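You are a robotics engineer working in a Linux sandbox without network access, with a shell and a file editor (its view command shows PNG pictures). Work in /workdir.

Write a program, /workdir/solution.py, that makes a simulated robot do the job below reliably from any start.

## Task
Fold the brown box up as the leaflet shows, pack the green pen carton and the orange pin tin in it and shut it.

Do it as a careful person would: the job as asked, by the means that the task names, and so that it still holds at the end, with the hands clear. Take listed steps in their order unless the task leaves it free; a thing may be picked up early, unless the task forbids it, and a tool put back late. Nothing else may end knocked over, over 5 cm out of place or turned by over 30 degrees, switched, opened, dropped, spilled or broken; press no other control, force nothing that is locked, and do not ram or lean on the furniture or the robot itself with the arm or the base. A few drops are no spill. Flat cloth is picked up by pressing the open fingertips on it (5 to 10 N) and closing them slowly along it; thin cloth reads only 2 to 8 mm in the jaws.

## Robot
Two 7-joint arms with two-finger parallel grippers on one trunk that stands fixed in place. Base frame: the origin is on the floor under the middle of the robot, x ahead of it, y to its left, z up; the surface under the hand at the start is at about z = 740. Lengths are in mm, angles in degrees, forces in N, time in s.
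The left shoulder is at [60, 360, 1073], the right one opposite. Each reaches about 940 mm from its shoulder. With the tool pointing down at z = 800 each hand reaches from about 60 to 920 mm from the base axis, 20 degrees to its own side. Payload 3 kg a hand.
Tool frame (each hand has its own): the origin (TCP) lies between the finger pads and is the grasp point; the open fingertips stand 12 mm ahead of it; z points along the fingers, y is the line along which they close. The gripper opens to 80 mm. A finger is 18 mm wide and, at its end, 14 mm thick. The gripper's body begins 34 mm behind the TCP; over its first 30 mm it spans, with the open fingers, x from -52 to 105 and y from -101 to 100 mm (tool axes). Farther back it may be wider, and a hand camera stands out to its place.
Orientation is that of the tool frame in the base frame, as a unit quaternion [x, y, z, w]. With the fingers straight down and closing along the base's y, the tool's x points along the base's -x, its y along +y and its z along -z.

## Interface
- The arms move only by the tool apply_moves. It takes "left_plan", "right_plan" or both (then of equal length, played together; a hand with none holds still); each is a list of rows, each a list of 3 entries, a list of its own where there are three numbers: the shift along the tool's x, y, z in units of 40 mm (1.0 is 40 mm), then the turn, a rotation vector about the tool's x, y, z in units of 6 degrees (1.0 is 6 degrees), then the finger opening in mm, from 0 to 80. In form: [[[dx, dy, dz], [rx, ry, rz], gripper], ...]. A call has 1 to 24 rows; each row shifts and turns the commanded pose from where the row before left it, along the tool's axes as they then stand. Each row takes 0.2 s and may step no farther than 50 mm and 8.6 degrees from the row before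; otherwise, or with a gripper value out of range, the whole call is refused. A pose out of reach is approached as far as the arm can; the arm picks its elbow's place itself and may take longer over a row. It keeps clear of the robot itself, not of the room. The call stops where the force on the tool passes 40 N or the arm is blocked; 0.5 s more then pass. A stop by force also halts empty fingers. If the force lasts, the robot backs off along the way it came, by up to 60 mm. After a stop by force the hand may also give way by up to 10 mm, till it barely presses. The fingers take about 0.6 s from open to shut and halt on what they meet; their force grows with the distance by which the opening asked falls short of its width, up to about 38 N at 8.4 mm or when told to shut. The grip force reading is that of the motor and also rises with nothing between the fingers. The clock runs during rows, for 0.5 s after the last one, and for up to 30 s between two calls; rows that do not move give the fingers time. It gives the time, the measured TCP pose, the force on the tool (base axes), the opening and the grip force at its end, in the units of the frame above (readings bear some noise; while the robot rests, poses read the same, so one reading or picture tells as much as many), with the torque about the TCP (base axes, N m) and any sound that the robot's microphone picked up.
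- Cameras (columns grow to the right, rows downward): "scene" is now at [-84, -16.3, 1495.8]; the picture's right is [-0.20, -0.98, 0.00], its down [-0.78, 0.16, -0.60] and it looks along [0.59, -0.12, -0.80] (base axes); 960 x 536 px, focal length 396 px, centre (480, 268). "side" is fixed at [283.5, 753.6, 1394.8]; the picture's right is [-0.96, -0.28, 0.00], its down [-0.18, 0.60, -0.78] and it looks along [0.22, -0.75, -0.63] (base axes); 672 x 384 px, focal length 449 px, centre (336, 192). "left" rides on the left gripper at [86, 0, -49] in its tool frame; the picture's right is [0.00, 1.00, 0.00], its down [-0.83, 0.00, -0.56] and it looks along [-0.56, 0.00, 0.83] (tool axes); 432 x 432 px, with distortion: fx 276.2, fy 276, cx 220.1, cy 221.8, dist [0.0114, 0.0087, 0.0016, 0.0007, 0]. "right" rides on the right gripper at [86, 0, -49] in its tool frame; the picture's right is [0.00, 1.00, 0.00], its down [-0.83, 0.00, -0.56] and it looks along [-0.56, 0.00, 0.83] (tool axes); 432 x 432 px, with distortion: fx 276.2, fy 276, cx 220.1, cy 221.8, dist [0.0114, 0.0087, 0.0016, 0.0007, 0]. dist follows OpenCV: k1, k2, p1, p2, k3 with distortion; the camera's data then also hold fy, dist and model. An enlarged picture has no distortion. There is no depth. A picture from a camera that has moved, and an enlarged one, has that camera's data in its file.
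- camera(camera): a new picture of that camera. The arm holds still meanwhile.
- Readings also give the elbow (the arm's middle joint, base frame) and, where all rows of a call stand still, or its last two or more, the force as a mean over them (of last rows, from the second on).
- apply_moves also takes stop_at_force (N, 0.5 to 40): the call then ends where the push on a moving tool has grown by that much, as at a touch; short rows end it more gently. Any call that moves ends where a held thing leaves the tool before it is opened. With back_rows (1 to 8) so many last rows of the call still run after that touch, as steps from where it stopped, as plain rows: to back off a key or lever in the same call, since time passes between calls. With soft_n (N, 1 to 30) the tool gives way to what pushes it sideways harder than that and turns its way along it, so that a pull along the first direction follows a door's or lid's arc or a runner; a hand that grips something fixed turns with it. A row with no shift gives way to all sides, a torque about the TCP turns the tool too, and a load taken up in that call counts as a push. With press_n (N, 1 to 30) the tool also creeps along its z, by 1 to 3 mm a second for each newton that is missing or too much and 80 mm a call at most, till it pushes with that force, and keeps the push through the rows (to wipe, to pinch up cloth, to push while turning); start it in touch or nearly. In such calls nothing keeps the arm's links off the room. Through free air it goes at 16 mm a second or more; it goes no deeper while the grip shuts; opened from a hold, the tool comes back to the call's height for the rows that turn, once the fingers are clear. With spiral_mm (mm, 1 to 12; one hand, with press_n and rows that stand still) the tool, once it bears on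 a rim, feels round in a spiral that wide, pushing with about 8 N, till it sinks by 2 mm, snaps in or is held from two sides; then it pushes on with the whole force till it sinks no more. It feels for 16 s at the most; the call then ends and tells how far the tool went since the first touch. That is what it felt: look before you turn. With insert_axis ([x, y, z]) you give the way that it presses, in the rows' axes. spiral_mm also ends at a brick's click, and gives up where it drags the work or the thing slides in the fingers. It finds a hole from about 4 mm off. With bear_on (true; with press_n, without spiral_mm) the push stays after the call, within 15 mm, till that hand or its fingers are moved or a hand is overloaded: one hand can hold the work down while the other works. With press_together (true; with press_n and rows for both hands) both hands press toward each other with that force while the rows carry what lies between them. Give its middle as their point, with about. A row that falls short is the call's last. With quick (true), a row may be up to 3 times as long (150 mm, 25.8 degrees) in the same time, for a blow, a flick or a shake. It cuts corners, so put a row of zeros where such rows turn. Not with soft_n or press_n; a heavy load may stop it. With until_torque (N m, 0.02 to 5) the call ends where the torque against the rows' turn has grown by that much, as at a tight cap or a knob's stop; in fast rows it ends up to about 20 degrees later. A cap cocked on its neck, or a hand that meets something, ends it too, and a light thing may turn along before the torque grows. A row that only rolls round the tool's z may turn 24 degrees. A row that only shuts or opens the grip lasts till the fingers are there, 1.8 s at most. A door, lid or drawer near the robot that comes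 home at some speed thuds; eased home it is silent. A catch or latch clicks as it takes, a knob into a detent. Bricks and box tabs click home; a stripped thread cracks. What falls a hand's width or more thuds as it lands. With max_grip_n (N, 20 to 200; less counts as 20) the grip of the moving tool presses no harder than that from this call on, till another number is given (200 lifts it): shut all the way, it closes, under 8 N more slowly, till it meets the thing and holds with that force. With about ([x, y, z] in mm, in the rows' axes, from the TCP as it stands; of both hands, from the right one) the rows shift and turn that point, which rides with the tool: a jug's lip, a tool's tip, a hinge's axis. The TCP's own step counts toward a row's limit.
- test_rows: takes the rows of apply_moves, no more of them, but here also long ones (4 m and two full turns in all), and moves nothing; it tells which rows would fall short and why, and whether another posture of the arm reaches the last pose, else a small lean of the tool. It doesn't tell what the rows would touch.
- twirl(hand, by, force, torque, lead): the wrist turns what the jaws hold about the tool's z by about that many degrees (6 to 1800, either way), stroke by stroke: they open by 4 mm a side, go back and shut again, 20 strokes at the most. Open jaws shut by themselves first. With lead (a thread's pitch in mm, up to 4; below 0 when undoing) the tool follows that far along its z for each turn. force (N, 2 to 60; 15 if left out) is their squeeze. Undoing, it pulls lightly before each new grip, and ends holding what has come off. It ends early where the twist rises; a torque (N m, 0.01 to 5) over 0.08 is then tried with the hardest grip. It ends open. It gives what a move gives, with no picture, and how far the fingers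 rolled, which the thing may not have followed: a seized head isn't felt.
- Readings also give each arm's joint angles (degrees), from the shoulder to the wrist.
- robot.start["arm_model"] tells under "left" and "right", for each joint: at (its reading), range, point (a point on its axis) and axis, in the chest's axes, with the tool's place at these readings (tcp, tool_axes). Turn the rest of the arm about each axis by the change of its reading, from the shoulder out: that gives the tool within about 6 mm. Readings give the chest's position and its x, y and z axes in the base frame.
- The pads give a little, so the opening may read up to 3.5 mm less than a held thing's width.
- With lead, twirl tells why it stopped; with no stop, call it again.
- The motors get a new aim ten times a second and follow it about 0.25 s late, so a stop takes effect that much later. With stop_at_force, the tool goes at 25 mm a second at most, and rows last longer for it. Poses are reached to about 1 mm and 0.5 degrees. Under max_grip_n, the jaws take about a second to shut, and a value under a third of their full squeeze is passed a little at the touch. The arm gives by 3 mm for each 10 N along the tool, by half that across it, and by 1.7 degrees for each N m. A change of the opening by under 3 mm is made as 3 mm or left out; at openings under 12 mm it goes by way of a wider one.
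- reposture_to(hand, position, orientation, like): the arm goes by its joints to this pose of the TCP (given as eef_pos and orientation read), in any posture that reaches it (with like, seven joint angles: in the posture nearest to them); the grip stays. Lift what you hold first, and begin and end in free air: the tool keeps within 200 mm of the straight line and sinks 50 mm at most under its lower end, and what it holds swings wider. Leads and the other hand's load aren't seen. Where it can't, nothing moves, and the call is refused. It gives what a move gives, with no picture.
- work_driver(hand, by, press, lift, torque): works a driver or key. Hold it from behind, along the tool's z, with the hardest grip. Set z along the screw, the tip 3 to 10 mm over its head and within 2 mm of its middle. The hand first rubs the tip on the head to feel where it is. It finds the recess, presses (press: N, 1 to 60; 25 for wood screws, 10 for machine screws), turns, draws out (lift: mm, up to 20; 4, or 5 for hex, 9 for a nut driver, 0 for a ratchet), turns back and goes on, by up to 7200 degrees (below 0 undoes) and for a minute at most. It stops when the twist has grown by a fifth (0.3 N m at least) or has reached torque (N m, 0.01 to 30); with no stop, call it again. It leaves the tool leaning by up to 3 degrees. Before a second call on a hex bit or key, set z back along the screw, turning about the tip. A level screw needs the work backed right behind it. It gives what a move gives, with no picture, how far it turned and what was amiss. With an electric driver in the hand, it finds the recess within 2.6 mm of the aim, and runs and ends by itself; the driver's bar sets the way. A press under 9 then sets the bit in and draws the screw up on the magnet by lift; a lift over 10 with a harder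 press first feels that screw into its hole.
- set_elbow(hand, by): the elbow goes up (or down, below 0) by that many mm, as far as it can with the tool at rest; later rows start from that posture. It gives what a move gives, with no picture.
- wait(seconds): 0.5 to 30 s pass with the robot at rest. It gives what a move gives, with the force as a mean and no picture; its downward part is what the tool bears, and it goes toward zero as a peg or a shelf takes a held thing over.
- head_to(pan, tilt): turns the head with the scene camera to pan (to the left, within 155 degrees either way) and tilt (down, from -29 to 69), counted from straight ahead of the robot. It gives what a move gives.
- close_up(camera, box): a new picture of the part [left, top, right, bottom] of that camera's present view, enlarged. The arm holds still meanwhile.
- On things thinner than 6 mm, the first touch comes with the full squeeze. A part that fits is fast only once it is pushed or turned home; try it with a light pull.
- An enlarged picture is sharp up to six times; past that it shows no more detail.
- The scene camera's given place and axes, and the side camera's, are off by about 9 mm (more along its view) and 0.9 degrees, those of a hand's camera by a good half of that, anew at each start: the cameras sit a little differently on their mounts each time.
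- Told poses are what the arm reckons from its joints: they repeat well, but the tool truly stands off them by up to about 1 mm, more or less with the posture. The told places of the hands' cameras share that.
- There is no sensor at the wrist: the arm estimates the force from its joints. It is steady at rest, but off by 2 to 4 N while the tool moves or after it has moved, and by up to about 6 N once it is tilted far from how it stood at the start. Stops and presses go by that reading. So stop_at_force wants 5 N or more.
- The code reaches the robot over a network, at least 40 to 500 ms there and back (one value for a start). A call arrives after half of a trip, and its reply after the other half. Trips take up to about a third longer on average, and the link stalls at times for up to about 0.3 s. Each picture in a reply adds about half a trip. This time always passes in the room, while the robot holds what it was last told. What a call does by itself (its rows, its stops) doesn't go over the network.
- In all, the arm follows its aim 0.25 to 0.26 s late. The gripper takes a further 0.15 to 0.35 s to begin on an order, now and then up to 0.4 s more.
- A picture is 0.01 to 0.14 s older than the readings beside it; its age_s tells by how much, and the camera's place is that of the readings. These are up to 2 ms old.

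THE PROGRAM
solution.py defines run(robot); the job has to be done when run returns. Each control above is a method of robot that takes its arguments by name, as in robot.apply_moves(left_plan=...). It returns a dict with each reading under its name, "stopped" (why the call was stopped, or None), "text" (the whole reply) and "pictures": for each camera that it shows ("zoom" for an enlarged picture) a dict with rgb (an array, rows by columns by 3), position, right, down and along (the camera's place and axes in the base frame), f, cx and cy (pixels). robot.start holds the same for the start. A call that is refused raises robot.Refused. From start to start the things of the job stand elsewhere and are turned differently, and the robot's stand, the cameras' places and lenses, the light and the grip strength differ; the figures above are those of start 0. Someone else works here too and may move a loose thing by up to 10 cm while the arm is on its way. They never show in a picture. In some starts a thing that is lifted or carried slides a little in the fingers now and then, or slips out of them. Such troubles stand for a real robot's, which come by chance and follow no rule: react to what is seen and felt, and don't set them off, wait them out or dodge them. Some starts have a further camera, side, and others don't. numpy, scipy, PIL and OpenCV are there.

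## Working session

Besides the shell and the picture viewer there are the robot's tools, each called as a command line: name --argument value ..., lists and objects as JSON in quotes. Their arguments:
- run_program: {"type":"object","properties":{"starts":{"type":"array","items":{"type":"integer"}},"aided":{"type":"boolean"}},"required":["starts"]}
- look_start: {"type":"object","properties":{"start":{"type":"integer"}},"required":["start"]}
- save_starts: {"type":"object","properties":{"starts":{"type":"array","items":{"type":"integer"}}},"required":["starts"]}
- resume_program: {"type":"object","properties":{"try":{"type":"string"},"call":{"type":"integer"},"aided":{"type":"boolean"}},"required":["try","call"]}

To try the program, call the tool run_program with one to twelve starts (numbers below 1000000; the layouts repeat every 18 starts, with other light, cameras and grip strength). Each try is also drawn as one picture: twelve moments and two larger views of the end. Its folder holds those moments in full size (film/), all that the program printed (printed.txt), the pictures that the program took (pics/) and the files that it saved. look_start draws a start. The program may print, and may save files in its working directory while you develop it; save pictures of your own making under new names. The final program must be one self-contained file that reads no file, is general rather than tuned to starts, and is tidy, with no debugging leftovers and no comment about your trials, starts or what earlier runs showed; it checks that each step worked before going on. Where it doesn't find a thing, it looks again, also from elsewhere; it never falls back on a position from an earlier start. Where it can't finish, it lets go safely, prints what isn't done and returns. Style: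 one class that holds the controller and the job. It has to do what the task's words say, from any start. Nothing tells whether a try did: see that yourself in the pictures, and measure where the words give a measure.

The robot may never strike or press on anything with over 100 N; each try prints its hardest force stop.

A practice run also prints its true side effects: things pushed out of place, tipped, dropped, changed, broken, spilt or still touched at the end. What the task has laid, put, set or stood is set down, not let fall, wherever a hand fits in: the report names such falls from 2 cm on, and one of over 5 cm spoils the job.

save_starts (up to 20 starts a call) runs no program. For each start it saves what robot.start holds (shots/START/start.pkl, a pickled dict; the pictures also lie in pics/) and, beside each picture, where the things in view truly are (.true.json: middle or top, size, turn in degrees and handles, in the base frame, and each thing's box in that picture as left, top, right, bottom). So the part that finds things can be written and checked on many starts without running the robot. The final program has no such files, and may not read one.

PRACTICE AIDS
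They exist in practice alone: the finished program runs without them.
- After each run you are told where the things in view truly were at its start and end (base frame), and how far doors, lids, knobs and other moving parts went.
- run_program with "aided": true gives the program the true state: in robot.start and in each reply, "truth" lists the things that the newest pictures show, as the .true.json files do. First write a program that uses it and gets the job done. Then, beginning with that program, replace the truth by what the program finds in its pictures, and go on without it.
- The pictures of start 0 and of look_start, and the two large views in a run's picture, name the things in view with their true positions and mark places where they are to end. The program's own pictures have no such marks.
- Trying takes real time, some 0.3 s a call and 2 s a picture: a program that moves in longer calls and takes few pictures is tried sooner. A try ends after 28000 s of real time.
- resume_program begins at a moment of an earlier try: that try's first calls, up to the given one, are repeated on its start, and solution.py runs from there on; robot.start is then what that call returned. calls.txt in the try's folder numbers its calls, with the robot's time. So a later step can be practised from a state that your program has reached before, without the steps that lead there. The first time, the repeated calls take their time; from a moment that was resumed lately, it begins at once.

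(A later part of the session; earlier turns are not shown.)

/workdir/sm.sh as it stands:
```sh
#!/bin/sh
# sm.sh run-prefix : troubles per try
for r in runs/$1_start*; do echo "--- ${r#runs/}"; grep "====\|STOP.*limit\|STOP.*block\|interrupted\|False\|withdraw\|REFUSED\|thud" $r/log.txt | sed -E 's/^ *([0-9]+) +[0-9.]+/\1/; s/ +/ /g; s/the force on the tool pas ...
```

run_program --starts '[469,486,496,498,499,501,502,503,492,494,495,497]' --aided true

```text
start 469: the program ran to its end; ended at 778 s after 396 calls; force stops 0; side effects: none; picture: runs/084_start469/film.png
truly, at the start (base frame, mm): brown box middle [479.0, 23.0, 741.0], turned 1.0 degrees; green pen carton middle [638.0, -214.0, 749.0], turned 41.0 degrees; brown box inside top [479.0, 25.0, 743.0], turned 1.0 degrees; orange pin tin middle [756.0, -207.0, 749.0], turned 170.0 degrees; brown box right back ear middle [596.0, 133.0, 741.0], turned to 0.0 degrees (shut 90.0, open 0.0); brown box right side middle [599.0, 25.0, 741.0], turned to -0.0 degrees (shut 90.0, open 0.0); brown box right lid wing middle [583.0, 242.0, 741.0], turned to 0.0 degrees (shut 90.0, open 0.0); brown box back wall middle [477.0, 132.0, 741.0], turned to -0.0 degrees (shut 90.0, open 0.0); box leaflet middle [852.0, 182.0, 873.0], turned -82.0 degrees; brown box lid middle [475.0, 236.0, 741.0], turned to 0.0 degrees (shut 90.0, open 0.0); brown box right front ear middle [601.0, -82.0, 741.0], turned to -0.0 degrees (shut 90.0, open 0.0); brown box front wall middle [482.0, -86.0, 741.0], turned to -0.0 degrees (shut 90.0, open 0.0); brown box lid flap middle [473.0, 335.0, 741.0], turned to 0.0 degrees (shut 90.0, open 0.0); brown box inner wall middle [483.0, -148.0, 741.0], turned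 to -0.0 degrees (shut 90.0, open 0.0); brown box left back ear middle [358.0, 128.0, 741.0], turned to 0.0 degrees (shut 90.0, open 0.0); brown box wall top middle [482.0, -117.0, 741.0], turned to -0.0 degrees (shut 90.0, open 0.0)
truly, at the end (base frame, mm): brown box middle [489.0, -103.0, 741.0], turned -1.0 degrees; green pen carton middle [491.0, -122.0, 752.0], turned -1.0 degrees; brown box inside top [489.0, -101.0, 743.0], turned -1.0 degrees; orange pin tin middle [489.0, -66.0, 752.0], turned -146.0 degrees; thumb nut middle [680.0, 600.0, 747.0], turned 90.0 degrees
truly, parts that move: brown box right back ear turns from 90 (shut) to 0 (open) degrees: 0 at the start, -27.9 to 162 on the way, 89.5 at the end; brown box right side turns from 90 (shut) to 0 (open) degrees: -0 at the start, -0 to 147 on the way, 90.9 at the end; brown box right lid wing turns from 90 (shut) to 0 (open) degrees: 0 at the start, 0 to 163.5 on the way, 95.2 at the end; brown box back wall turns from 90 (shut) to 0 (open) degrees: -0 at the start, -0.6 to 90.6 on the way, 87.9 at the end; brown box lid turns from 90 (shut) to 0 (open) degrees: 0 at the start, -0.7 to 94.6 on the way, 94.6 at the end; brown box right front ear turns from 90 (shut) to 0 (open) degrees: -0 at the start, -27.9 to 155 on the way, 89.6 at the end; brown box front wall turns from 90 (shut) to 0 (open) degrees: -0 at the start, -0 to 90.5 on the way, 89.5 at the end; brown box lid flap turns from 90 (shut) to 0 (open) degrees: 0 at the start, -0.1 to 109.9 on the way, 85.2 at the end
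The box is folded, packed and shut.
calls 396 t 778.0

start 486: the program ran to its end; ended at 992 s after 504 calls; force stops 2, the hardest at 40 N; side effects: none; picture: runs/084_start486/film.png
truly, at the start (base frame, mm): brown box middle [574.0, 65.0, 741.0], turned -14.0 degrees; green pen carton middle [402.0, -191.0, 749.0], turned 144.0 degrees; brown box inside top [575.0, 66.0, 743.0], turned -14.0 degrees; orange pin tin middle [562.0, -185.0, 749.0], turned 175.0 degrees; brown box back wall middle [601.0, 171.0, 741.0], turned to -0.0 degrees (shut 90.0, open 0.0); brown box left back ear middle [485.0, 198.0, 741.0], turned to 0.0 degrees (shut 90.0, open 0.0); brown box left side middle [459.0, 94.0, 741.0], turned to 0.0 degrees (shut 90.0, open 0.0); brown box lid middle [626.0, 272.0, 741.0], turned to 0.0 degrees (shut 90.0, open 0.0); brown box left lid wing middle [522.0, 301.0, 741.0], turned to 0.0 degrees (shut 90.0, open 0.0); brown box right back ear middle [716.0, 140.0, 741.0], turned to 0.0 degrees (shut 90.0, open 0.0); brown box right side middle [690.0, 36.0, 741.0], turned to 0.0 degrees (shut 90.0, open 0.0); brown box right lid wing middle [732.0, 249.0, 741.0], turned to 0.0 degrees (shut 90.0, open 0.0); brown box front wall middle [548.0, -41.0, 741.0], turned to -0.0 degrees (shut 90.0, open 0.0); brown box lid flap middle [650.0, 368.0, 741.0], turned to 0.0 degrees (shut 90.0, open 0.0); brown box left front ear middle [433.0, -11.0, 741.0], turned to -0.0 degrees (shut 90.0, open 0.0); brown box inner wall middle [533.0, -101.0, 741.0], turned to -0.0 degrees (shut 90.0, open 0.0)
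truly, at the end (base frame, mm): brown box middle [492.0, 61.0, 741.0], turned 3.0 degrees; green pen carton middle [493.0, 46.0, 752.0], turned -178.0 degrees; brown box inside top [492.0, 63.0, 743.0], turned 3.0 degrees; orange pin tin middle [490.0, 95.0, 752.0], turned 163.0 degrees; thumb nut middle [580.0, 650.0, 747.0], turned 90.0 degrees; die spring middle [660.0, 650.0, 752.0], turned 90.0 degrees
truly, parts that move: brown box back wall turns from 90 (shut) to 0 (open) degrees: -0 at the start, -0.2 to 90.6 on the way, 87.9 at the end; brown box left back ear turns from 90 (shut) to 0 (open) degrees: 0 at the start, -43.2 to 165.2 on the way, 89.5 at the end; brown box left side turns from 90 (shut) to 0 (open) degrees: 0 at the start, 0 to 150.6 on the way, 91 at the end; brown box lid turns from 90 (shut) to 0 (open) degrees: 0 at the start, -0.7 to 94.6 on the way, 94.6 at the end; brown box left lid wing turns from 90 (shut) to 0 (open) degrees: 0 at the start, 0 to 161.9 on the way, 94.4 at the end; brown box right back ear turns from 90 (shut) to 0 (open) degrees: 0 at the start, -29.7 to 164.5 on the way, 89.5 at the end; brown box right side turns from 90 (shut) to 0 (open) degrees: 0 at the start, 0 to 147.4 on the way, 91 at the end; brown box right lid wing turns from 90 (shut) to 0 (open) degrees: 0 at the start, 0 to 159.7 on the way, 93.1 at the end
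The box is folded, packed and shut.
calls 504 t 992.0

start 496: the program ran to its end; ended at 1056 s after 529 calls; force stops 1, the hardest at 40 N; side effects: none; picture: runs/084_start496/film.png
truly, at the start (base frame, mm): brown box middle [418.0, 260.0, 742.0], turned -17.0 degrees; green pen carton middle [424.0, -39.0, 749.0], turned -98.0 degrees; brown box inside top [419.0, 262.0, 743.0], turned -17.0 degrees; orange pin tin middle [518.0, -19.0, 749.0], turned -121.0 degrees; brown box back wall middle [451.0, 365.0, 742.0], turned to -0.1 degrees (shut 90.0, open 0.0); brown box lid middle [482.0, 464.0, 742.0], turned to 0.1 degrees (shut 90.0, open 0.0); brown box left back ear middle [337.0, 398.0, 742.0], turned to -0.0 degrees (shut 90.0, open 0.0); brown box left lid wing middle [379.0, 499.0, 742.0], turned to -0.0 degrees (shut 90.0, open 0.0); brown box right back ear middle [564.0, 328.0, 742.0], turned to -0.0 degrees (shut 90.0, open 0.0); brown box right lid wing middle [586.0, 435.0, 742.0], turned to -0.0 degrees (shut 90.0, open 0.0); brown box left side middle [305.0, 296.0, 742.0], turned to -0.0 degrees (shut 90.0, open 0.0); brown box lid flap middle [511.0, 559.0, 741.0], turned to -0.0 degrees (shut 90.0, open 0.0); brown box right side middle [532.0, 225.0, 742.0], turned to -0.0 degrees (shut 90.0, open 0.0); brown box right front ear middle [500.0, 122.0, 742.0], turned to 0.0 degrees (shut 90.0, open 0.0); brown box inner wall middle [368.0, 98.0, 742.0], turned to 0.0 degrees (shut 90.0, open 0.0); brown box wall top middle [377.0, 127.0, 742.0], turned to -0.0 degrees (shut 90.0, open 0.0)
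truly, at the end (base frame, mm): brown box middle [444.0, -106.0, 741.0], turned 2.0 degrees; green pen carton middle [446.0, -117.0, 752.0], turned 180.0 degrees; brown box inside top [444.0, -104.0, 743.0], turned 2.0 degrees; orange pin tin middle [445.0, -67.0, 752.0], turned -152.0 degrees; brown box wall top middle [446.0, -184.0, 797.0], turned to 84.4 degrees (shut 90.0, open 0.0); thumb nut middle [580.0, 800.0, 747.0], turned 90.0 degrees
truly, parts that move: brown box back wall turns from 90 (shut) to 0 (open) degrees: -0.1 at the start, -0.4 to 90.6 on the way, 46.7 at the end; brown box lid turns from 90 (shut) to 0 (open) degrees: 0.1 at the start, -0.6 to 50.9 on the way, 26.6 at the end; brown box left back ear turns from 90 (shut) to 0 (open) degrees: -0 at the start, -42.9 to 162.3 on the way, 93.9 at the end; brown box left lid wing turns from 90 (shut) to 0 (open) degrees: -0 at the start, -0 to 162.7 on the way, 95.4 at the end; brown box right back ear turns from 90 (shut) to 0 (open) degrees: -0 at the start, -38 to 161.8 on the way, 94.2 at the end; brown box right lid wing turns from 90 (shut) to 0 (open) degrees: -0 at the start, -0 to 163.2 on the way, 95.7 at the end; brown box left side turns from 90 (shut) to 0 (open) degrees: -0 at the start, -0 to 150.6 on the way, 89.7 at the end; brown box lid flap turns from 90 (shut) to 0 (open) degrees: -0 at the start, -0 to 110.8 on the way, 61.7 at the end
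Stopped: the box can't be made out. Not done: shutting the lid.
calls 529 t 1056.4

start 498: the program ran to its end; ended at 1051 s after 478 calls; force stops 0; side effects: none; picture: runs/084_start498/film.png
truly, at the start (base frame, mm): brown box middle [441.0, 186.0, 742.0], turned -11.0 degrees; green pen carton middle [420.0, -125.0, 749.0], turned -156.0 degrees; brown box inside top [441.0, 187.0, 743.0], turned -11.0 degrees; orange pin tin middle [622.0, -49.0, 749.0], turned 139.0 degrees; brown box right back ear middle [578.0, 269.0, 742.0], turned to -0.0 degrees (shut 90.0, open 0.0); box leaflet middle [766.0, 269.0, 873.0], turned -105.0 degrees; brown box right side middle [558.0, 164.0, 742.0], turned to -0.0 degrees (shut 90.0, open 0.0); brown box back wall middle [461.0, 293.0, 742.0], turned to -0.1 degrees (shut 90.0, open 0.0); brown box right lid wing middle [588.0, 378.0, 742.0], turned to -0.0 degrees (shut 90.0, open 0.0); brown box lid middle [481.0, 395.0, 742.0], turned to 0.1 degrees (shut 90.0, open 0.0); brown box right front ear middle [538.0, 58.0, 742.0], turned to 0.0 degrees (shut 90.0, open 0.0); brown box left back ear middle [344.0, 314.0, 742.0], turned to -0.0 degrees (shut 90.0, open 0.0); brown box front wall middle [420.0, 78.0, 742.0], turned to 0.0 degrees (shut 90.0, open 0.0); brown box left side middle [324.0, 208.0, 742.0], turned to -0.0 degrees (shut 90.0, open 0.0); brown box lid flap middle [499.0, 493.0, 741.0], turned to -0.0 degrees (shut 90.0, open 0.0); brown box left lid wing middle [375.0, 419.0, 742.0], turned to -0.0 degrees (shut 90.0, open 0.0)
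truly, at the end (base frame, mm): brown box middle [388.0, 31.0, 741.0], turned 1.0 degrees; green pen carton middle [390.0, 14.0, 752.0], turned -179.0 degrees; brown box inside top [388.0, 32.0, 743.0], turned 1.0 degrees; orange pin tin middle [389.0, 66.0, 752.0], turned 155.0 degrees; thumb nut middle [580.0, 700.0, 747.0], turned 90.0 degrees; die spring middle [660.0, 700.0, 752.0], turned 90.0 degrees
truly, parts that move: brown box right back ear turns from 90 (shut) to 0 (open) degrees: -0 at the start, -30.1 to 162.1 on the way, 89.5 at the end; brown box right side turns from 90 (shut) to 0 (open) degrees: -0 at the start, -0 to 147.5 on the way, 90.2 at the end; brown box back wall turns from 90 (shut) to 0 (open) degrees: -0.1 at the start, -1 to 90.6 on the way, 87.9 at the end; brown box right lid wing turns from 90 (shut) to 0 (open) degrees: -0 at the start, -0 to 163.3 on the way, 95.6 at the end; brown box lid turns from 90 (shut) to 0 (open) degrees: 0.1 at the start, -0.6 to 94.6 on the way, 94.6 at the end; brown box right front ear turns from 90 (shut) to 0 (open) degrees: 0 at the start, -30.1 to 155.3 on the way, 89.6 at the end; brown box left back ear turns from 90 (shut) to 0 (open) degrees: -0 at the start, -46.4 to 161.5 on the way, 89.5 at the end; brown box front wall turns from 90 (shut) to 0 (open) degrees: 0 at the start, -0.1 to 90.5 on the way, 89.5 at the end
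The box is folded, packed and shut.
calls 478 t 1051.1

start 499: the program ran to its end; ended at 991 s after 489 calls; force stops 0; side effects: none; picture: runs/084_start499/film.png
truly, at the start (base frame, mm): brown box middle [410.0, 121.0, 741.0], turned -18.0 degrees; green pen carton middle [497.0, -132.0, 749.0], turned -155.0 degrees; brown box inside top [410.0, 122.0, 743.0], turned -18.0 degrees; orange pin tin middle [640.0, -177.0, 749.0], turned -40.0 degrees; brown box right back ear middle [556.0, 187.0, 741.0], turned to 0.0 degrees (shut 90.0, open 0.0); box leaflet middle [779.0, 276.0, 873.0], turned -71.0 degrees; brown box right side middle [523.0, 85.0, 741.0], turned to -0.0 degrees (shut 90.0, open 0.0); brown box right lid wing middle [578.0, 295.0, 741.0], turned to 0.0 degrees (shut 90.0, open 0.0); brown box back wall middle [443.0, 225.0, 741.0], turned to -0.0 degrees (shut 90.0, open 0.0); brown box lid middle [474.0, 324.0, 741.0], turned to 0.0 degrees (shut 90.0, open 0.0); brown box right front ear middle [491.0, -18.0, 741.0], turned to -0.0 degrees (shut 90.0, open 0.0); brown box front wall middle [377.0, 17.0, 741.0], turned to -0.0 degrees (shut 90.0, open 0.0); brown box lid flap middle [504.0, 419.0, 741.0], turned to 0.0 degrees (shut 90.0, open 0.0); brown box left back ear middle [329.0, 259.0, 741.0], turned to 0.0 degrees (shut 90.0, open 0.0); brown box wall top middle [367.0, -13.0, 741.0], turned to -0.0 degrees (shut 90.0, open 0.0); brown box left side middle [296.0, 157.0, 741.0], turned to -0.0 degrees (shut 90.0, open 0.0)
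truly, at the end (base frame, mm): brown box middle [431.0, -52.0, 741.0], turned 1.0 degrees; green pen carton middle [434.0, -70.0, 752.0], turned -179.0 degrees; brown box inside top [431.0, -50.0, 743.0], turned 1.0 degrees; orange pin tin middle [431.0, -16.0, 752.0], turned -54.0 degrees; thumb nut middle [580.0, 700.0, 747.0], turned 90.0 degrees; die spring middle [660.0, 700.0, 752.0], turned 90.0 degrees
truly, parts that move: brown box right back ear turns from 90 (shut) to 0 (open) degrees: 0 at the start, -29 to 161.5 on the way, 89.5 at the end; brown box right side turns from 90 (shut) to 0 (open) degrees: -0 at the start, -0 to 147.3 on the way, 90.9 at the end; brown box right lid wing turns from 90 (shut) to 0 (open) degrees: 0 at the start, 0 to 162.4 on the way, 94.8 at the end; brown box back wall turns from 90 (shut) to 0 (open) degrees: -0 at the start, -0.2 to 90.6 on the way, 87.9 at the end; brown box lid turns from 90 (shut) to 0 (open) degrees: 0 at the start, -0.6 to 94.6 on the way, 94.6 at the end; brown box right front ear turns from 90 (shut) to 0 (open) degrees: -0 at the start, -29.1 to 154.9 on the way, 89.6 at the end; brown box front wall turns from 90 (shut) to 0 (open) degrees: -0 at the start, -0 to 90.5 on the way, 89.5 at the end; brown box lid flap turns from 90 (shut) to 0 (open) degrees: 0 at the start, 0 to 108.7 on the way, 85.2 at the end
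The box is folded, packed and shut.
calls 489 t 990.6

start 501: the program ran to its end; ended at 1013 s after 426 calls; force stops 0; side effects: none; picture: runs/084_start501/film.png
truly, at the start (base frame, mm): brown box middle [449.0, 3.0, 742.0], turned -20.0 degrees; green pen carton middle [443.0, -193.0, 752.0], turned -118.0 degrees; brown box inside top [450.0, 4.0, 743.0], turned -20.0 degrees; orange pin tin middle [616.0, -180.0, 749.0], turned -162.0 degrees; brown box right lid wing middle [626.0, 168.0, 741.0], turned to 0.0 degrees (shut 90.0, open 0.0); brown box right back ear middle [598.0, 62.0, 741.0], turned to 0.0 degrees (shut 90.0, open 0.0); box leaflet middle [893.0, 15.0, 873.0], turned -102.0 degrees; brown box lid middle [523.0, 203.0, 741.0], turned to 0.0 degrees (shut 90.0, open 0.0); brown box back wall middle [487.0, 105.0, 741.0], turned to 0.0 degrees (shut 90.0, open 0.0); brown box right side middle [561.0, -39.0, 742.0], turned to 0.0 degrees (shut 90.0, open 0.0); brown box right front ear middle [523.0, -140.0, 742.0], turned to -0.0 degrees (shut 90.0, open 0.0); brown box lid flap middle [558.0, 296.0, 741.0], turned to 0.0 degrees (shut 90.0, open 0.0); brown box inner wall middle [389.0, -157.0, 741.0], turned to 0.0 degrees (shut 90.0, open 0.0); brown box wall top middle [400.0, -129.0, 741.0], turned to 0.0 degrees (shut 90.0, open 0.0); brown box left lid wing middle [423.0, 244.0, 741.0], turned to 0.0 degrees (shut 90.0, open 0.0); brown box front wall middle [411.0, -100.0, 741.0], turned to -0.0 degrees (shut 90.0, open 0.0)
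truly, at the end (base frame, mm): brown box middle [528.0, -46.0, 741.0], turned -1.0 degrees; green pen carton middle [529.0, -63.0, 752.0], turned 179.0 degrees; brown box inside top [528.0, -45.0, 743.0], turned -1.0 degrees; orange pin tin middle [529.0, -10.0, 752.0], turned -118.0 degrees; thumb nut middle [580.0, 650.0, 747.0], turned 90.0 degrees; die spring middle [660.0, 650.0, 752.0], turned 90.0 degrees
truly, parts that move: brown box right lid wing turns from 90 (shut) to 0 (open) degrees: 0 at the start, 0 to 160.8 on the way, 94.4 at the end; brown box right back ear turns from 90 (shut) to 0 (open) degrees: 0 at the start, -44.8 to 162.6 on the way, 89.5 at the end; brown box lid turns from 90 (shut) to 0 (open) degrees: 0 at the start, -0.6 to 92.3 on the way, 92.3 at the end; brown box back wall turns from 90 (shut) to 0 (open) degrees: 0 at the start, -0.7 to 90.6 on the way, 87.7 at the end; brown box right side turns from 90 (shut) to 0 (open) degrees: 0 at the start, 0 to 151.1 on the way, 91.1 at the end; brown box right front ear turns from 90 (shut) to 0 (open) degrees: -0 at the start, -44.8 to 155.2 on the way, 89.6 at the end; brown box lid flap turns from 90 (shut) to 0 (open) degrees: 0 at the start, 0 to 107.8 on the way, 87.4 at the end; brown box inner wall turns from 90 (shut) to 0 (open) degrees: 0 at the start, 0 to 109.3 on the way, 87.1 at the end
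The box is folded, packed and shut.
calls 426 t 1013.2

start 502: the program ran to its end; ended at 902 s after 429 calls; force stops 0; side effects: none; picture: runs/084_start502/film.png
truly, at the start (base frame, mm): brown box middle [478.0, 103.0, 741.0], turned -8.0 degrees; green pen carton middle [551.0, -151.0, 749.0], turned -4.0 degrees; brown box inside top [478.0, 105.0, 743.0], turned -8.0 degrees; orange pin tin middle [674.0, -100.0, 749.0], turned 89.0 degrees; brown box back wall middle [494.0, 211.0, 741.0], turned to -0.0 degrees (shut 90.0, open 0.0); brown box lid middle [509.0, 314.0, 741.0], turned to 0.0 degrees (shut 90.0, open 0.0); brown box right back ear middle [611.0, 192.0, 741.0], turned to 0.0 degrees (shut 90.0, open 0.0); brown box left back ear middle [376.0, 227.0, 741.0], turned to 0.0 degrees (shut 90.0, open 0.0); brown box right lid wing middle [617.0, 302.0, 741.0], turned to 0.0 degrees (shut 90.0, open 0.0); brown box left lid wing middle [403.0, 334.0, 741.0], turned to 0.0 degrees (shut 90.0, open 0.0); brown box right side middle [596.0, 86.0, 741.0], turned to 0.0 degrees (shut 90.0, open 0.0); brown box left side middle [360.0, 121.0, 741.0], turned to 0.0 degrees (shut 90.0, open 0.0); brown box lid flap middle [524.0, 413.0, 741.0], turned to 0.0 degrees (shut 90.0, open 0.0); brown box right front ear middle [580.0, -20.0, 741.0], turned to -0.0 degrees (shut 90.0, open 0.0); brown box front wall middle [462.0, -5.0, 741.0], turned to -0.0 degrees (shut 90.0, open 0.0); brown box inner wall middle [453.0, -65.0, 741.0], turned to -0.0 degrees (shut 90.0, open 0.0)
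truly, at the end (base frame, mm): brown box middle [477.0, -113.0, 742.0], turned -2.0 degrees; green pen carton middle [721.0, -180.0, 749.0], turned 0.0 degrees; brown box inside top [477.0, -111.0, 743.0], turned -2.0 degrees; orange pin tin middle [674.0, -100.0, 749.0], turned 89.0 degrees; thumb nut middle [630.0, 700.0, 747.0], turned 90.0 degrees; brown box wall top middle [474.0, -192.0, 796.0], turned to 92.2 degrees (shut 90.0, open 0.0)
truly, parts that move: brown box back wall turns from 90 (shut) to 0 (open) degrees: -0 at the start, -0.3 to 1.6 on the way, -0 at the end; brown box lid turns from 90 (shut) to 0 (open) degrees: 0 at the start, 0 to 0.2 on the way, 0 at the end; brown box right back ear turns from 90 (shut) to 0 (open) degrees: 0 at the start, -33 to 162.9 on the way, 94.4 at the end; brown box left back ear turns from 90 (shut) to 0 (open) degrees: 0 at the start, -39.3 to 163.3 on the way, 95.3 at the end; brown box right lid wing turns from 90 (shut) to 0 (open) degrees: 0 at the start, 0 to 1.4 on the way, 0.9 at the end; brown box left lid wing turns from 90 (shut) to 0 (open) degrees: 0 at the start, 0 to 162.1 on the way, 95.7 at the end; brown box right side turns from 90 (shut) to 0 (open) degrees: 0 at the start, 0 to 148.2 on the way, 91.2 at the end; brown box left side turns from 90 (shut) to 0 (open) degrees: 0 at the start, 0 to 149.7 on the way, 91.2 at the end
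Stopped: the box can't be made out. Not done: folding the lid's left wing; folding the lid's right wing; folding the back wall up; packing the green pen carton; packing the orange pin tin; shutting the lid.
calls 429 t 902.3

start 503: the program ran to its end; ended at 880 s after 427 calls; force stops 0; side effects: none; picture: runs/084_start503/film.png
truly, at the start (base frame, mm): brown box middle [448.0, 276.0, 741.0], turned -13.0 degrees; green pen carton middle [404.0, -44.0, 749.0], turned 102.0 degrees; brown box inside top [449.0, 278.0, 743.0], turned -13.0 degrees; orange pin tin middle [624.0, 46.0, 749.0], turned 79.0 degrees; brown box back wall middle [473.0, 382.0, 741.0], turned to -0.0 degrees (shut 90.0, open 0.0); brown box lid middle [497.0, 484.0, 741.0], turned to 0.0 degrees (shut 90.0, open 0.0); brown box right back ear middle [589.0, 354.0, 741.0], turned to 0.0 degrees (shut 90.0, open 0.0); brown box right lid wing middle [603.0, 463.0, 741.0], turned to 0.0 degrees (shut 90.0, open 0.0); brown box left back ear middle [357.0, 408.0, 741.0], turned to 0.0 degrees (shut 90.0, open 0.0); brown box right side middle [564.0, 249.0, 741.0], turned to 0.0 degrees (shut 90.0, open 0.0); brown box left lid wing middle [392.0, 512.0, 741.0], turned to 0.0 degrees (shut 90.0, open 0.0); brown box inner wall middle [410.0, 110.0, 741.0], turned to -0.0 degrees (shut 90.0, open 0.0); brown box lid flap middle [519.0, 580.0, 741.0], turned to 0.0 degrees (shut 90.0, open 0.0); brown box left side middle [332.0, 303.0, 741.0], turned to 0.0 degrees (shut 90.0, open 0.0); brown box wall top middle [417.0, 139.0, 741.0], turned to -0.0 degrees (shut 90.0, open 0.0); brown box front wall middle [424.0, 169.0, 741.0], turned to -0.0 degrees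 (shut 90.0, open 0.0)
truly, at the end (base frame, mm): brown box middle [510.0, 65.0, 741.0], turned 2.0 degrees; green pen carton middle [513.0, 48.0, 752.0], turned 2.0 degrees; brown box inside top [510.0, 67.0, 743.0], turned 2.0 degrees; orange pin tin middle [509.0, 103.0, 752.0], turned 125.0 degrees; thumb nut middle [580.0, 800.0, 747.0], turned 90.0 degrees
truly, parts that move: brown box back wall turns from 90 (shut) to 0 (open) degrees: -0 at the start, -0.4 to 90.6 on the way, 87.9 at the end; brown box lid turns from 90 (shut) to 0 (open) degrees: 0 at the start, -0.6 to 94.6 on the way, 94.6 at the end; brown box right back ear turns from 90 (shut) to 0 (open) degrees: 0 at the start, -34.6 to 161.3 on the way, 89.5 at the end; brown box right lid wing turns from 90 (shut) to 0 (open) degrees: 0 at the start, 0 to 163.7 on the way, 95.4 at the end; brown box left back ear turns from 90 (shut) to 0 (open) degrees: 0 at the start, -42.4 to 161.2 on the way, 89.5 at the end; brown box right side turns from 90 (shut) to 0 (open) degrees: 0 at the start, 0 to 148.6 on the way, 91.1 at the end; brown box left lid wing turns from 90 (shut) to 0 (open) degrees: 0 at the start, 0 to 160.1 on the way, 93.5 at the end; brown box inner wall turns from 90 (shut) to 0 (open) degrees: -0 at the start, -0 to 133.8 on the way, 96.2 at the end
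The box is folded, packed and shut.
calls 427 t 879.7

start 492: the program ran to its end; ended at 1016 s after 446 calls; force stops 0; side effects: none; picture: runs/084_start492/film.png
truly, at the start (base frame, mm): brown box middle [535.0, 148.0, 741.0], turned 23.0 degrees; green pen carton middle [533.0, -15.0, 752.0], turned -170.0 degrees; brown box inside top [534.0, 149.0, 743.0], turned 23.0 degrees; orange pin tin middle [704.0, 22.0, 751.0], turned -156.0 degrees; brown box lid middle [450.0, 343.0, 741.0], turned to 0.0 degrees (shut 90.0, open 0.0); brown box back wall middle [491.0, 248.0, 741.0], turned to 0.0 degrees (shut 90.0, open 0.0); brown box right lid wing middle [548.0, 389.0, 741.0], turned to 0.0 degrees (shut 90.0, open 0.0); brown box right back ear middle [601.0, 294.0, 741.0], turned to 0.0 degrees (shut 90.0, open 0.0); brown box lid flap middle [411.0, 435.0, 741.0], turned to 0.0 degrees (shut 90.0, open 0.0); brown box left lid wing middle [350.0, 304.0, 741.0], turned to 0.0 degrees (shut 90.0, open 0.0); brown box left back ear middle [383.0, 199.0, 741.0], turned to 0.0 degrees (shut 90.0, open 0.0); brown box right side middle [644.0, 195.0, 741.0], turned to 0.0 degrees (shut 90.0, open 0.0); brown box left side middle [425.0, 100.0, 742.0], turned to 0.0 degrees (shut 90.0, open 0.0); brown box inner wall middle [602.0, -9.0, 741.0], turned to 0.0 degrees (shut 90.0, open 0.0); brown box wall top middle [590.0, 19.0, 741.0], turned to 0.0 degrees (shut 90.0, open 0.0); brown box front wall middle [578.0, 47.0, 741.0], turned to -0.0 degrees (shut 90.0, open 0.0)
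truly, at the end (base frame, mm): brown box middle [591.0, 10.0, 741.0], turned 18.0 degrees; green pen carton middle [597.0, -7.0, 752.0], turned -162.0 degrees; brown box inside top [591.0, 11.0, 743.0], turned 18.0 degrees; orange pin tin middle [580.0, 44.0, 752.0], turned -92.0 degrees
truly, parts that move: brown box lid turns from 90 (shut) to 0 (open) degrees: 0 at the start, -0.8 to 94.6 on the way, 94.6 at the end; brown box back wall turns from 90 (shut) to 0 (open) degrees: 0 at the start, -0.2 to 90.6 on the way, 87.9 at the end; brown box right lid wing turns from 90 (shut) to 0 (open) degrees: 0 at the start, 0 to 163.8 on the way, 95.9 at the end; brown box right back ear turns from 90 (shut) to 0 (open) degrees: 0 at the start, -28.1 to 161.4 on the way, 89.5 at the end; brown box lid flap turns from 90 (shut) to 0 (open) degrees: 0 at the start, 0 to 106.7 on the way, 85.2 at the end; brown box left lid wing turns from 90 (shut) to 0 (open) degrees: 0 at the start, 0 to 162 on the way, 95 at the end; brown box left back ear turns from 90 (shut) to 0 (open) degrees: 0 at the start, -33.9 to 171.9 on the way, 89.5 at the end; brown box right side turns from 90 (shut) to 0 (open) degrees: 0 at the start, 0 to 147 on the way, 90.6 at the end
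The box is folded, packed and shut.
calls 446 t 1016.2

start 494: the program ran to its end; ended at 867 s after 441 calls; force stops 0; side effects: none; picture: runs/084_start494/film.png
truly, at the start (base frame, mm): brown box middle [538.0, 124.0, 742.0], turned -23.0 degrees; green pen carton middle [481.0, -225.0, 749.0], turned 102.0 degrees; brown box inside top [539.0, 125.0, 743.0], turned -23.0 degrees; orange pin tin middle [741.0, -204.0, 749.0], turned 16.0 degrees; brown box back wall middle [581.0, 224.0, 742.0], turned to -0.1 degrees (shut 90.0, open 0.0); brown box left back ear middle [470.0, 269.0, 742.0], turned to -0.0 degrees (shut 90.0, open 0.0); brown box lid middle [621.0, 320.0, 742.0], turned to 0.1 degrees (shut 90.0, open 0.0); brown box left lid wing middle [523.0, 365.0, 742.0], turned to -0.0 degrees (shut 90.0, open 0.0); brown box left side middle [428.0, 170.0, 742.0], turned to -0.0 degrees (shut 90.0, open 0.0); brown box right back ear middle [690.0, 176.0, 742.0], turned to -0.0 degrees (shut 90.0, open 0.0); brown box right lid wing middle [722.0, 281.0, 742.0], turned to -0.0 degrees (shut 90.0, open 0.0); brown box lid flap middle [660.0, 412.0, 741.0], turned to -0.0 degrees (shut 90.0, open 0.0); brown box right side middle [648.0, 77.0, 742.0], turned to -0.0 degrees (shut 90.0, open 0.0); box leaflet middle [847.0, 133.0, 873.0], turned -108.0 degrees; brown box front wall middle [495.0, 23.0, 742.0], turned to 0.0 degrees (shut 90.0, open 0.0); brown box left front ear middle [386.0, 71.0, 742.0], turned to -0.0 degrees (shut 90.0, open 0.0)
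truly, at the end (base frame, mm): brown box middle [492.0, -44.0, 741.0], turned 3.0 degrees; green pen carton middle [492.0, -62.0, 752.0], turned 3.0 degrees; brown box inside top [492.0, -42.0, 743.0], turned 3.0 degrees; orange pin tin middle [491.0, -8.0, 752.0], turned 65.0 degrees; thumb nut middle [680.0, 600.0, 747.0], turned 90.0 degrees
truly, parts that move: brown box back wall turns from 90 (shut) to 0 (open) degrees: -0.1 at the start, -0.4 to 90.6 on the way, 87.8 at the end; brown box left back ear turns from 90 (shut) to 0 (open) degrees: -0 at the start, -38.2 to 162.8 on the way, 89.5 at the end; brown box lid turns from 90 (shut) to 0 (open) degrees: 0.1 at the start, -0.6 to 94 on the way, 94 at the end; brown box left lid wing turns from 90 (shut) to 0 (open) degrees: -0 at the start, -0 to 162.3 on the way, 94.3 at the end; brown box left side turns from 90 (shut) to 0 (open) degrees: -0 at the start, -0 to 149.4 on the way, 90.6 at the end; brown box right back ear turns from 90 (shut) to 0 (open) degrees: -0 at the start, -30.8 to 161.8 on the way, 89.5 at the end; brown box right lid wing turns from 90 (shut) to 0 (open) degrees: -0 at the start, -0 to 162.4 on the way, 94.7 at the end; brown box lid flap turns from 90 (shut) to 0 (open) degrees: -0 at the start, -0 to 110.1 on the way, 85.8 at the end
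The box is folded, packed and shut.
calls 441 t 866.7

start 495: the program ran to its end; ended at 930 s after 453 calls; force stops 0; side effects: none; picture: runs/084_start495/film.png
truly, at the start (base frame, mm): brown box middle [372.0, 118.0, 741.0], turned 0.0 degrees; green pen carton middle [333.0, -199.0, 749.0], turned -70.0 degrees; brown box inside top [372.0, 120.0, 743.0], turned 0.0 degrees; orange pin tin middle [494.0, -201.0, 749.0], turned 127.0 degrees; brown box right back ear middle [491.0, 226.0, 741.0], turned to 0.0 degrees (shut 90.0, open 0.0); brown box right lid wing middle [480.0, 335.0, 741.0], turned to 0.0 degrees (shut 90.0, open 0.0); brown box right side middle [491.0, 119.0, 741.0], turned to 0.0 degrees (shut 90.0, open 0.0); brown box right front ear middle [491.0, 11.0, 741.0], turned to -0.0 degrees (shut 90.0, open 0.0); brown box inner wall middle [372.0, -52.0, 741.0], turned to -0.0 degrees (shut 90.0, open 0.0); box leaflet middle [820.0, 38.0, 873.0], turned -81.0 degrees; brown box wall top middle [372.0, -22.0, 741.0], turned to -0.0 degrees (shut 90.0, open 0.0); brown box back wall middle [372.0, 228.0, 741.0], turned to -0.0 degrees (shut 90.0, open 0.0); brown box lid middle [371.0, 332.0, 741.0], turned to 0.0 degrees (shut 90.0, open 0.0); brown box front wall middle [372.0, 9.0, 741.0], turned to -0.0 degrees (shut 90.0, open 0.0); brown box lid flap middle [371.0, 431.0, 741.0], turned to 0.0 degrees (shut 90.0, open 0.0)
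truly, at the end (base frame, mm): brown box middle [440.0, -149.0, 741.0], turned 0.0 degrees; green pen carton middle [441.0, -167.0, 752.0], turned 180.0 degrees; brown box inside top [440.0, -147.0, 743.0], turned 0.0 degrees; orange pin tin middle [441.0, -113.0, 752.0], turned 127.0 degrees; thumb nut middle [530.0, 650.0, 747.0], turned 90.0 degrees; die spring middle [610.0, 650.0, 752.0], turned 90.0 degrees; brown box wall top middle [440.0, -228.0, 797.0], turned to 83.7 degrees (shut 90.0, open 0.0); brown box front wall middle [440.0, -231.0, 769.0], turned to 89.5 degrees (shut 90.0, open 0.0); brown box left front ear middle [377.0, -227.0, 769.0], turned to 89.6 degrees (shut 90.0, open 0.0); brown box inner wall middle [440.0, -224.0, 770.0], turned to 95.5 degrees (shut 90.0, open 0.0); brown box lid flap middle [440.0, -219.0, 768.0], turned to 85.6 degrees (shut 90.0, open 0.0); brown box right front ear middle [501.0, -228.0, 768.0], turned to 89.6 degrees (shut 90.0, open 0.0); press bar middle [710.0, 650.0, 760.0], turned -94.0 degrees
truly, parts that move: brown box right back ear turns from 90 (shut) to 0 (open) degrees: 0 at the start, -31.9 to 160.3 on the way, 89.5 at the end; brown box right lid wing turns from 90 (shut) to 0 (open) degrees: 0 at the start, 0 to 163.8 on the way, 95.8 at the end; brown box right side turns from 90 (shut) to 0 (open) degrees: 0 at the start, 0 to 147.9 on the way, 91 at the end; brown box right front ear turns from 90 (shut) to 0 (open) degrees: -0 at the start, -32 to 153.3 on the way, 89.6 at the end; brown box inner wall turns from 90 (shut) to 0 (open) degrees: -0 at the start, -0 to 130.2 on the way, 95.5 at the end; brown box wall top turns from 90 (shut) to 0 (open) degrees: -0 at the start, -0 to 90.8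 on the way, 83.7 at the end; brown box back wall turns from 90 (shut) to 0 (open) degrees: -0 at the start, -0.3 to 90.6 on the way, 87.8 at the end; brown box lid turns from 90 (shut) to 0 (open) degrees: 0 at the start, -0.6 to 94.2 on the way, 94.2 at the end
The box is folded, packed and shut.
calls 453 t 930.1

start 497: the program ran to its end; ended at 969 s after 463 calls; force stops 0; side effects: none; picture: runs/084_start497/film.png
truly, at the start (base frame, mm): brown box middle [427.0, 126.0, 742.0], turned 6.0 degrees; green pen carton middle [414.0, -157.0, 749.0], turned 171.0 degrees; brown box inside top [426.0, 128.0, 743.0], turned 6.0 degrees; orange pin tin middle [575.0, -66.0, 749.0], turned -119.0 degrees; box leaflet middle [721.0, 205.0, 873.0], turned -91.0 degrees; brown box inner wall middle [445.0, -44.0, 742.0], turned to 0.0 degrees (shut 90.0, open 0.0); brown box wall top middle [442.0, -14.0, 742.0], turned to -0.0 degrees (shut 90.0, open 0.0); brown box right front ear middle [557.0, 32.0, 742.0], turned to 0.0 degrees (shut 90.0, open 0.0); brown box front wall middle [438.0, 17.0, 742.0], turned to 0.0 degrees (shut 90.0, open 0.0); brown box right back ear middle [533.0, 246.0, 742.0], turned to -0.0 degrees (shut 90.0, open 0.0); brown box right side middle [545.0, 139.0, 742.0], turned to -0.0 degrees (shut 90.0, open 0.0); brown box left front ear middle [320.0, 6.0, 742.0], turned to 0.0 degrees (shut 90.0, open 0.0); brown box right lid wing middle [510.0, 353.0, 742.0], turned to -0.0 degrees (shut 90.0, open 0.0); brown box back wall middle [415.0, 234.0, 742.0], turned to -0.1 degrees (shut 90.0, open 0.0); brown box lid middle [403.0, 338.0, 742.0], turned to 0.1 degrees (shut 90.0, open 0.0); brown box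 left side middle [308.0, 113.0, 742.0], turned to -0.0 degrees (shut 90.0, open 0.0)
truly, at the end (base frame, mm): brown box middle [430.0, -139.0, 741.0], turned -1.0 degrees; green pen carton middle [431.0, -156.0, 752.0], turned 179.0 degrees; brown box inside top [430.0, -137.0, 743.0], turned -1.0 degrees; orange pin tin middle [432.0, -102.0, 752.0], turned -154.0 degrees; thumb nut middle [580.0, 650.0, 747.0], turned 90.0 degrees; brown box wall top middle [429.0, -218.0, 796.0], turned to 92.5 degrees (shut 90.0, open 0.0); die spring middle [660.0, 650.0, 752.0], turned 90.0 degrees; brown box front wall middle [429.0, -221.0, 769.0], turned to 89.5 degrees (shut 90.0, open 0.0); brown box left front ear middle [368.0, -217.0, 769.0], turned to 89.6 degrees (shut 90.0, open 0.0); brown box inner wall middle [429.0, -214.0, 769.0], turned to 86.8 degrees (shut 90.0, open 0.0); brown box lid flap middle [430.0, -209.0, 767.0], turned to 85.3 degrees (shut 90.0, open 0.0); brown box right front ear middle [491.0, -218.0, 769.0], turned to 89.6 degrees (shut 90.0, open 0.0)
truly, parts that move: brown box inner wall turns from 90 (shut) to 0 (open) degrees: 0 at the start, 0 to 109 on the way, 86.8 at the end; brown box wall top turns from 90 (shut) to 0 (open) degrees: -0 at the start, -0 to 98.1 on the way, 92.5 at the end; brown box right front ear turns from 90 (shut) to 0 (open) degrees: 0 at the start, -42 to 155.4 on the way, 89.6 at the end; brown box front wall turns from 90 (shut) to 0 (open) degrees: 0 at the start, 0 to 90.5 on the way, 89.5 at the end; brown box right back ear turns from 90 (shut) to 0 (open) degrees: -0 at the start, -42 to 163.5 on the way, 89.5 at the end; brown box right side turns from 90 (shut) to 0 (open) degrees: -0 at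 the start, -0 to 150.4 on the way, 90.7 at the end; brown box left front ear turns from 90 (shut) to 0 (open) degrees: 0 at the start, -42.3 to 158 on the way, 89.6 at the end; brown box right lid wing turns from 90 (shut) to 0 (open) degrees: -0 at the start, -0 to 162.4 on the way, 95 at the end
The box is folded, packed and shut.
calls 463 t 968.4
```

```bash
cd /workdir; ./sm.sh 084 | grep -v "^$" | cut -c1-200 | head -90; tail -32 runs/084_start496/log.txt | cut -c1-250
```

```text
--- 084_start469
[0@0] 
   3 match scene False [1@23] [2@25] [3@55] [4@79] [5@113] [6@172] [7@206] [8@230] [9@271] [10@297] [11@328] [12@348] [13@366] 
--- 084_start486
[0@0] [1@23] [2@25] 
   31 interrupted: the fingers met something 
   31 interrupted: the fingers met something 
   31 > withdraw [3@82] [4@132] [5@166] 
   246 => False [5@246] [6@281] [7@315] [8@339] 
   354 STOP row 3 (right hand): LIMIT at 40 N [9@366] 
   393 STOP row 3 (right hand): LIMIT at 40 N [10@405] [11@436] [12@456] [13@474] 
--- 084_start492
[0@0] [1@23] [2@25] [3@80] [4@116] [5@150] [6@224] [7@258] [8@282] [9@320] [10@347] [11@378] [12@398] [13@416] 
--- 084_start494
[0@0] [1@23] [2@25] [3@66] [4@104] [5@138] [6@197] [7@231] [8@255] [9@285] [10@323] [11@354] 
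   362 interrupted: the green pen carton isn't well in the fingers 
   362 > withdraw [11@368] [12@393] [13@411] 
--- 084_start495
[0@0] [1@23] [2@25] 
   49 interrupted: the fingers met something 
   49 interrupted: the fingers met something 
   49 > withdraw [3@100] [4@137] [5@171] [6@235] [7@269] [8@293] [9@329] [10@354] [11@385] [12@405] [13@423] 
--- 084_start496
[0@0] [1@23] [2@25] [3@80] [4@115] [5@149] [6@230] [7@264] [8@288] [9@324] [10@361] [11@392] [12@412] 
   420 interrupted: the orange pin tin isn't well in the fingers 
   420 > withdraw [12@426] [13@447] 
   462 STOP row 2 (right hand): LIMIT at 40 N 
   462 > withdraw [13@474] 
   503 match right False 
   506 match scene False 
   506 match scene False 
   510 match right False 
   513 match scene False 
   513 match scene False 
   517 match right False 
   520 match scene False 
   520 match scene False 
   524 match right False 
   524 > withdraw 
--- 084_start497
[0@0] [1@23] [2@25] [3@91] [4@128] [5@174] [6@231] [7@265] [8@289] [9@329] [10@355] [11@395] [12@415] [13@433] 
--- 084_start498
[0@0] [1@23] [2@25] [3@80] [4@117] [5@151] [6@232] [7@266] [8@290] [9@326] [10@363] [11@394] 
   401 interrupted: the fingers met something 
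   401 > withdraw [11@407] [12@430] [13@448] 
--- 084_start499
[0@0] [1@23] [2@25] 
   31 interrupted: the fingers met something 
   31 interrupted: the fingers met something 
   31 > withdraw [3@81] [4@108] [5@142] 
   173 interrupted: the right hand falls short 
   174 > withdraw [5@186] [6@269] [7@303] [8@327] [9@352] [10@390] [11@421] [12@441] [13@459] 
--- 084_start501
[0@0] [1@23] [2@25] [3@80] [4@104] [5@150] [6@216] [7@250] [8@274] [9@301] [10@327] [11@358] [12@378] [13@396] 
--- 084_start502
[0@0] [1@23] [2@25] [3@67] [4@103] [5@137] [6@198] [7@232] [8@240] 
   259 match left False 
   267 > withdraw [8@272] 
   291 match left False 
   299 > withdraw [8@304] 
   325 match left False 
   333 > withdraw [8@338] 
   348 match left False 
   356 > withdraw [8@361] 
   379 match left False 
   387 > withdraw [8@392] 
   402 match left False 
   410 match left False 
   417 match left False 
   424 match left False 
   424 > withdraw 
--- 084_start503
[0@0] [1@23] [2@25] [3@81] [4@117] [5@151] [6@207] [7@241] [8@265] [9@291] [10@328] [11@359] [12@379] [13@397] 
 485  959.8 posture left [-120.   60.  108.  154.  -32.   56.   22.]
 487  966.6 ~ BW=91 L=43 
 487  966.6 . l cmd [ -0.  118.   39.3] off [1.3 0.8 0.7] a0.5 F [3. 8. 2.] o 79.0 g0
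 488  969.0 ~ BW=70 L=32 [444. -87.   2.   0.]
 490  973.0 ~ BW=78 L=37 
 493  981.0 ~ BW=73 L=44 
 493  981.0 . l cmd [-0.  49.5 53.5] off [2.  0.  5.5] a1.7 F [ 1.  7. 13.] o 80.0 g0
 494  983.4 ~ BW=78 
 495  984.6 ~ BW=82 L=40 
 496  986.2 ~ BW=84 LF=61 
 496  986.2 . l cmd [-0.  49.1 35.8] off [ 2.1 -1.5  5.2] a1.6 F [ 1.  5. 15.] o 80.0 g0
 498  992.1 ~ BW=63 L=30 [ 444. -106.    2.    0.]
 499  993.9 ~ L=27 
 500  996.7 ~ BW=47 
 503 1002.0 match right False est [444.7   5.2  -0.1] FW=87 WT=88 IW=90 BW=89 L=91 LF=88 LS=91 LLW=98 LFE=90 LBE=94 RS=93 RLW=98 RFE=90 RBE=95 | err [  0.8 110.8  -1.5] LF=62 L=27 BW=47 WT=84 IW=95
 506 1007.3 match scene False est [444.4 -10.6   0.7] FW=94 WT=89 IW=90 BW=92 L=2 LF=55 LS=92 LLW=98 LFE=92 LBE=94 RS=94 RLW=98 RFE=88 RBE=94 | err [ 0.4 95.4 -1.3] WT=84
 506 1007.3 > search
 506 1007.3   match scene False est [ 613.7 -414.1  -89.7] FW=94 WT=89 IW=90 BW=89 LF=55 LS=93 LLW=98 LFE=91 LBE=94 RS=94 RLW=98 RFE=87 RBE=94 | err [ 169.7 -308.1  -91.7] WT=84
 508 1014.7 posture right [-32.  16.  41. 112. -12.  57. 105.]
 510 1015.7 match right False est [ 577.6 -424.4  -77.2] FW=94 WT=89 IW=90 BW=45 L=5 LF=55 LS=93 LLW=98 LFE=91 LBE=94 RS=94 RLW=98 RFE=87 RBE=94 | err [ 133.8 -318.8  -78.7] WT=84 RS=91 FW=90 IW=95 LF=62 L=27 LS=90
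 513 1021.7 match scene False est [ 613.2 -431.   -90.1] FW=94 WT=89 IW=90 BW=78 L=2 LF=55 LS=93 LLW=98 LFE=89 LBE=94 RS=94 RLW=98 RFE=87 RBE=94 | err [ 169.2 -325.   -92.1] WT=84
 513 1021.7 > search
 513 1021.7   match scene False est [ 613.2 -427.4  -89.9] FW=95 WT=89 IW=90 BW=83 L=6 LF=55 LS=92 LLW=98 LFE=88 LBE=93 RS=95 RLW=98 RFE=87 RBE=94 | err [ 169.2 -321.4  -91.9] WT=84
 515 1028.7 posture right [-46.  20.  56. 112. -19.  58. 109.]
 517 1029.7 match right False est [ 673.3 -454.3  -95.7] FW=95 WT=89 IW=90 BW=30 L=30 LF=55 LS=92 LLW=98 LFE=88 LBE=93 RS=95 RLW=98 RFE=87 RBE=94 | err [ 229.5 -348.7  -97.2] WT=84 RS=91 FW=90 IW=95 LF=62 L=27 BW=47
 520 1035.9 match scene False est [ 608.9 -404.2  -90.1] FW=95 WT=89 IW=90 BW=84 L=3 LF=55 LS=91 LLW=98 LFE=86 LBE=93 RS=95 RLW=98 RFE=87 RBE=94 | err [ 164.9 -298.2  -92.1] WT=84
 520 1035.9 > search
 520 1035.9   match scene False est [ 609.  -513.6  -90. ] FW=95 WT=89 IW=90 BW=84 L=3 LF=55 LS=92 LLW=98 LFE=85 LBE=93 RS=95 RLW=98 RFE=87 RBE=94 | err [ 165.  -407.6  -92. ] WT=84
 522 1043.0 posture right [-70.  34.  76. 112. -37.  64. 112.]
 524 1044.0 match right False est [ 609.  -513.6  -90. ] FW=95 WT=89 IW=90 BW=35 L=15 LF=55 LS=92 LLW=98 LFE=85 LBE=93 RS=95 RLW=98 RFE=87 RBE=94 | err [ 165.2 -407.9  -91.7] WT=84 FW=90 IW=95 RS=91 LFE=90
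 524 1044.0 > withdraw
 529 1056.4 mount {'scene': array([-4.1, -4.4,  4.3,  0.8, -0.3, -0.6]), 'left': array([ 3.3,  3.5, -0.4, -0.1, -0.2, -0.2]), 'right': array([-1. ,  1.2,  0.1,  0.3,  0.1, -0.3])}
```

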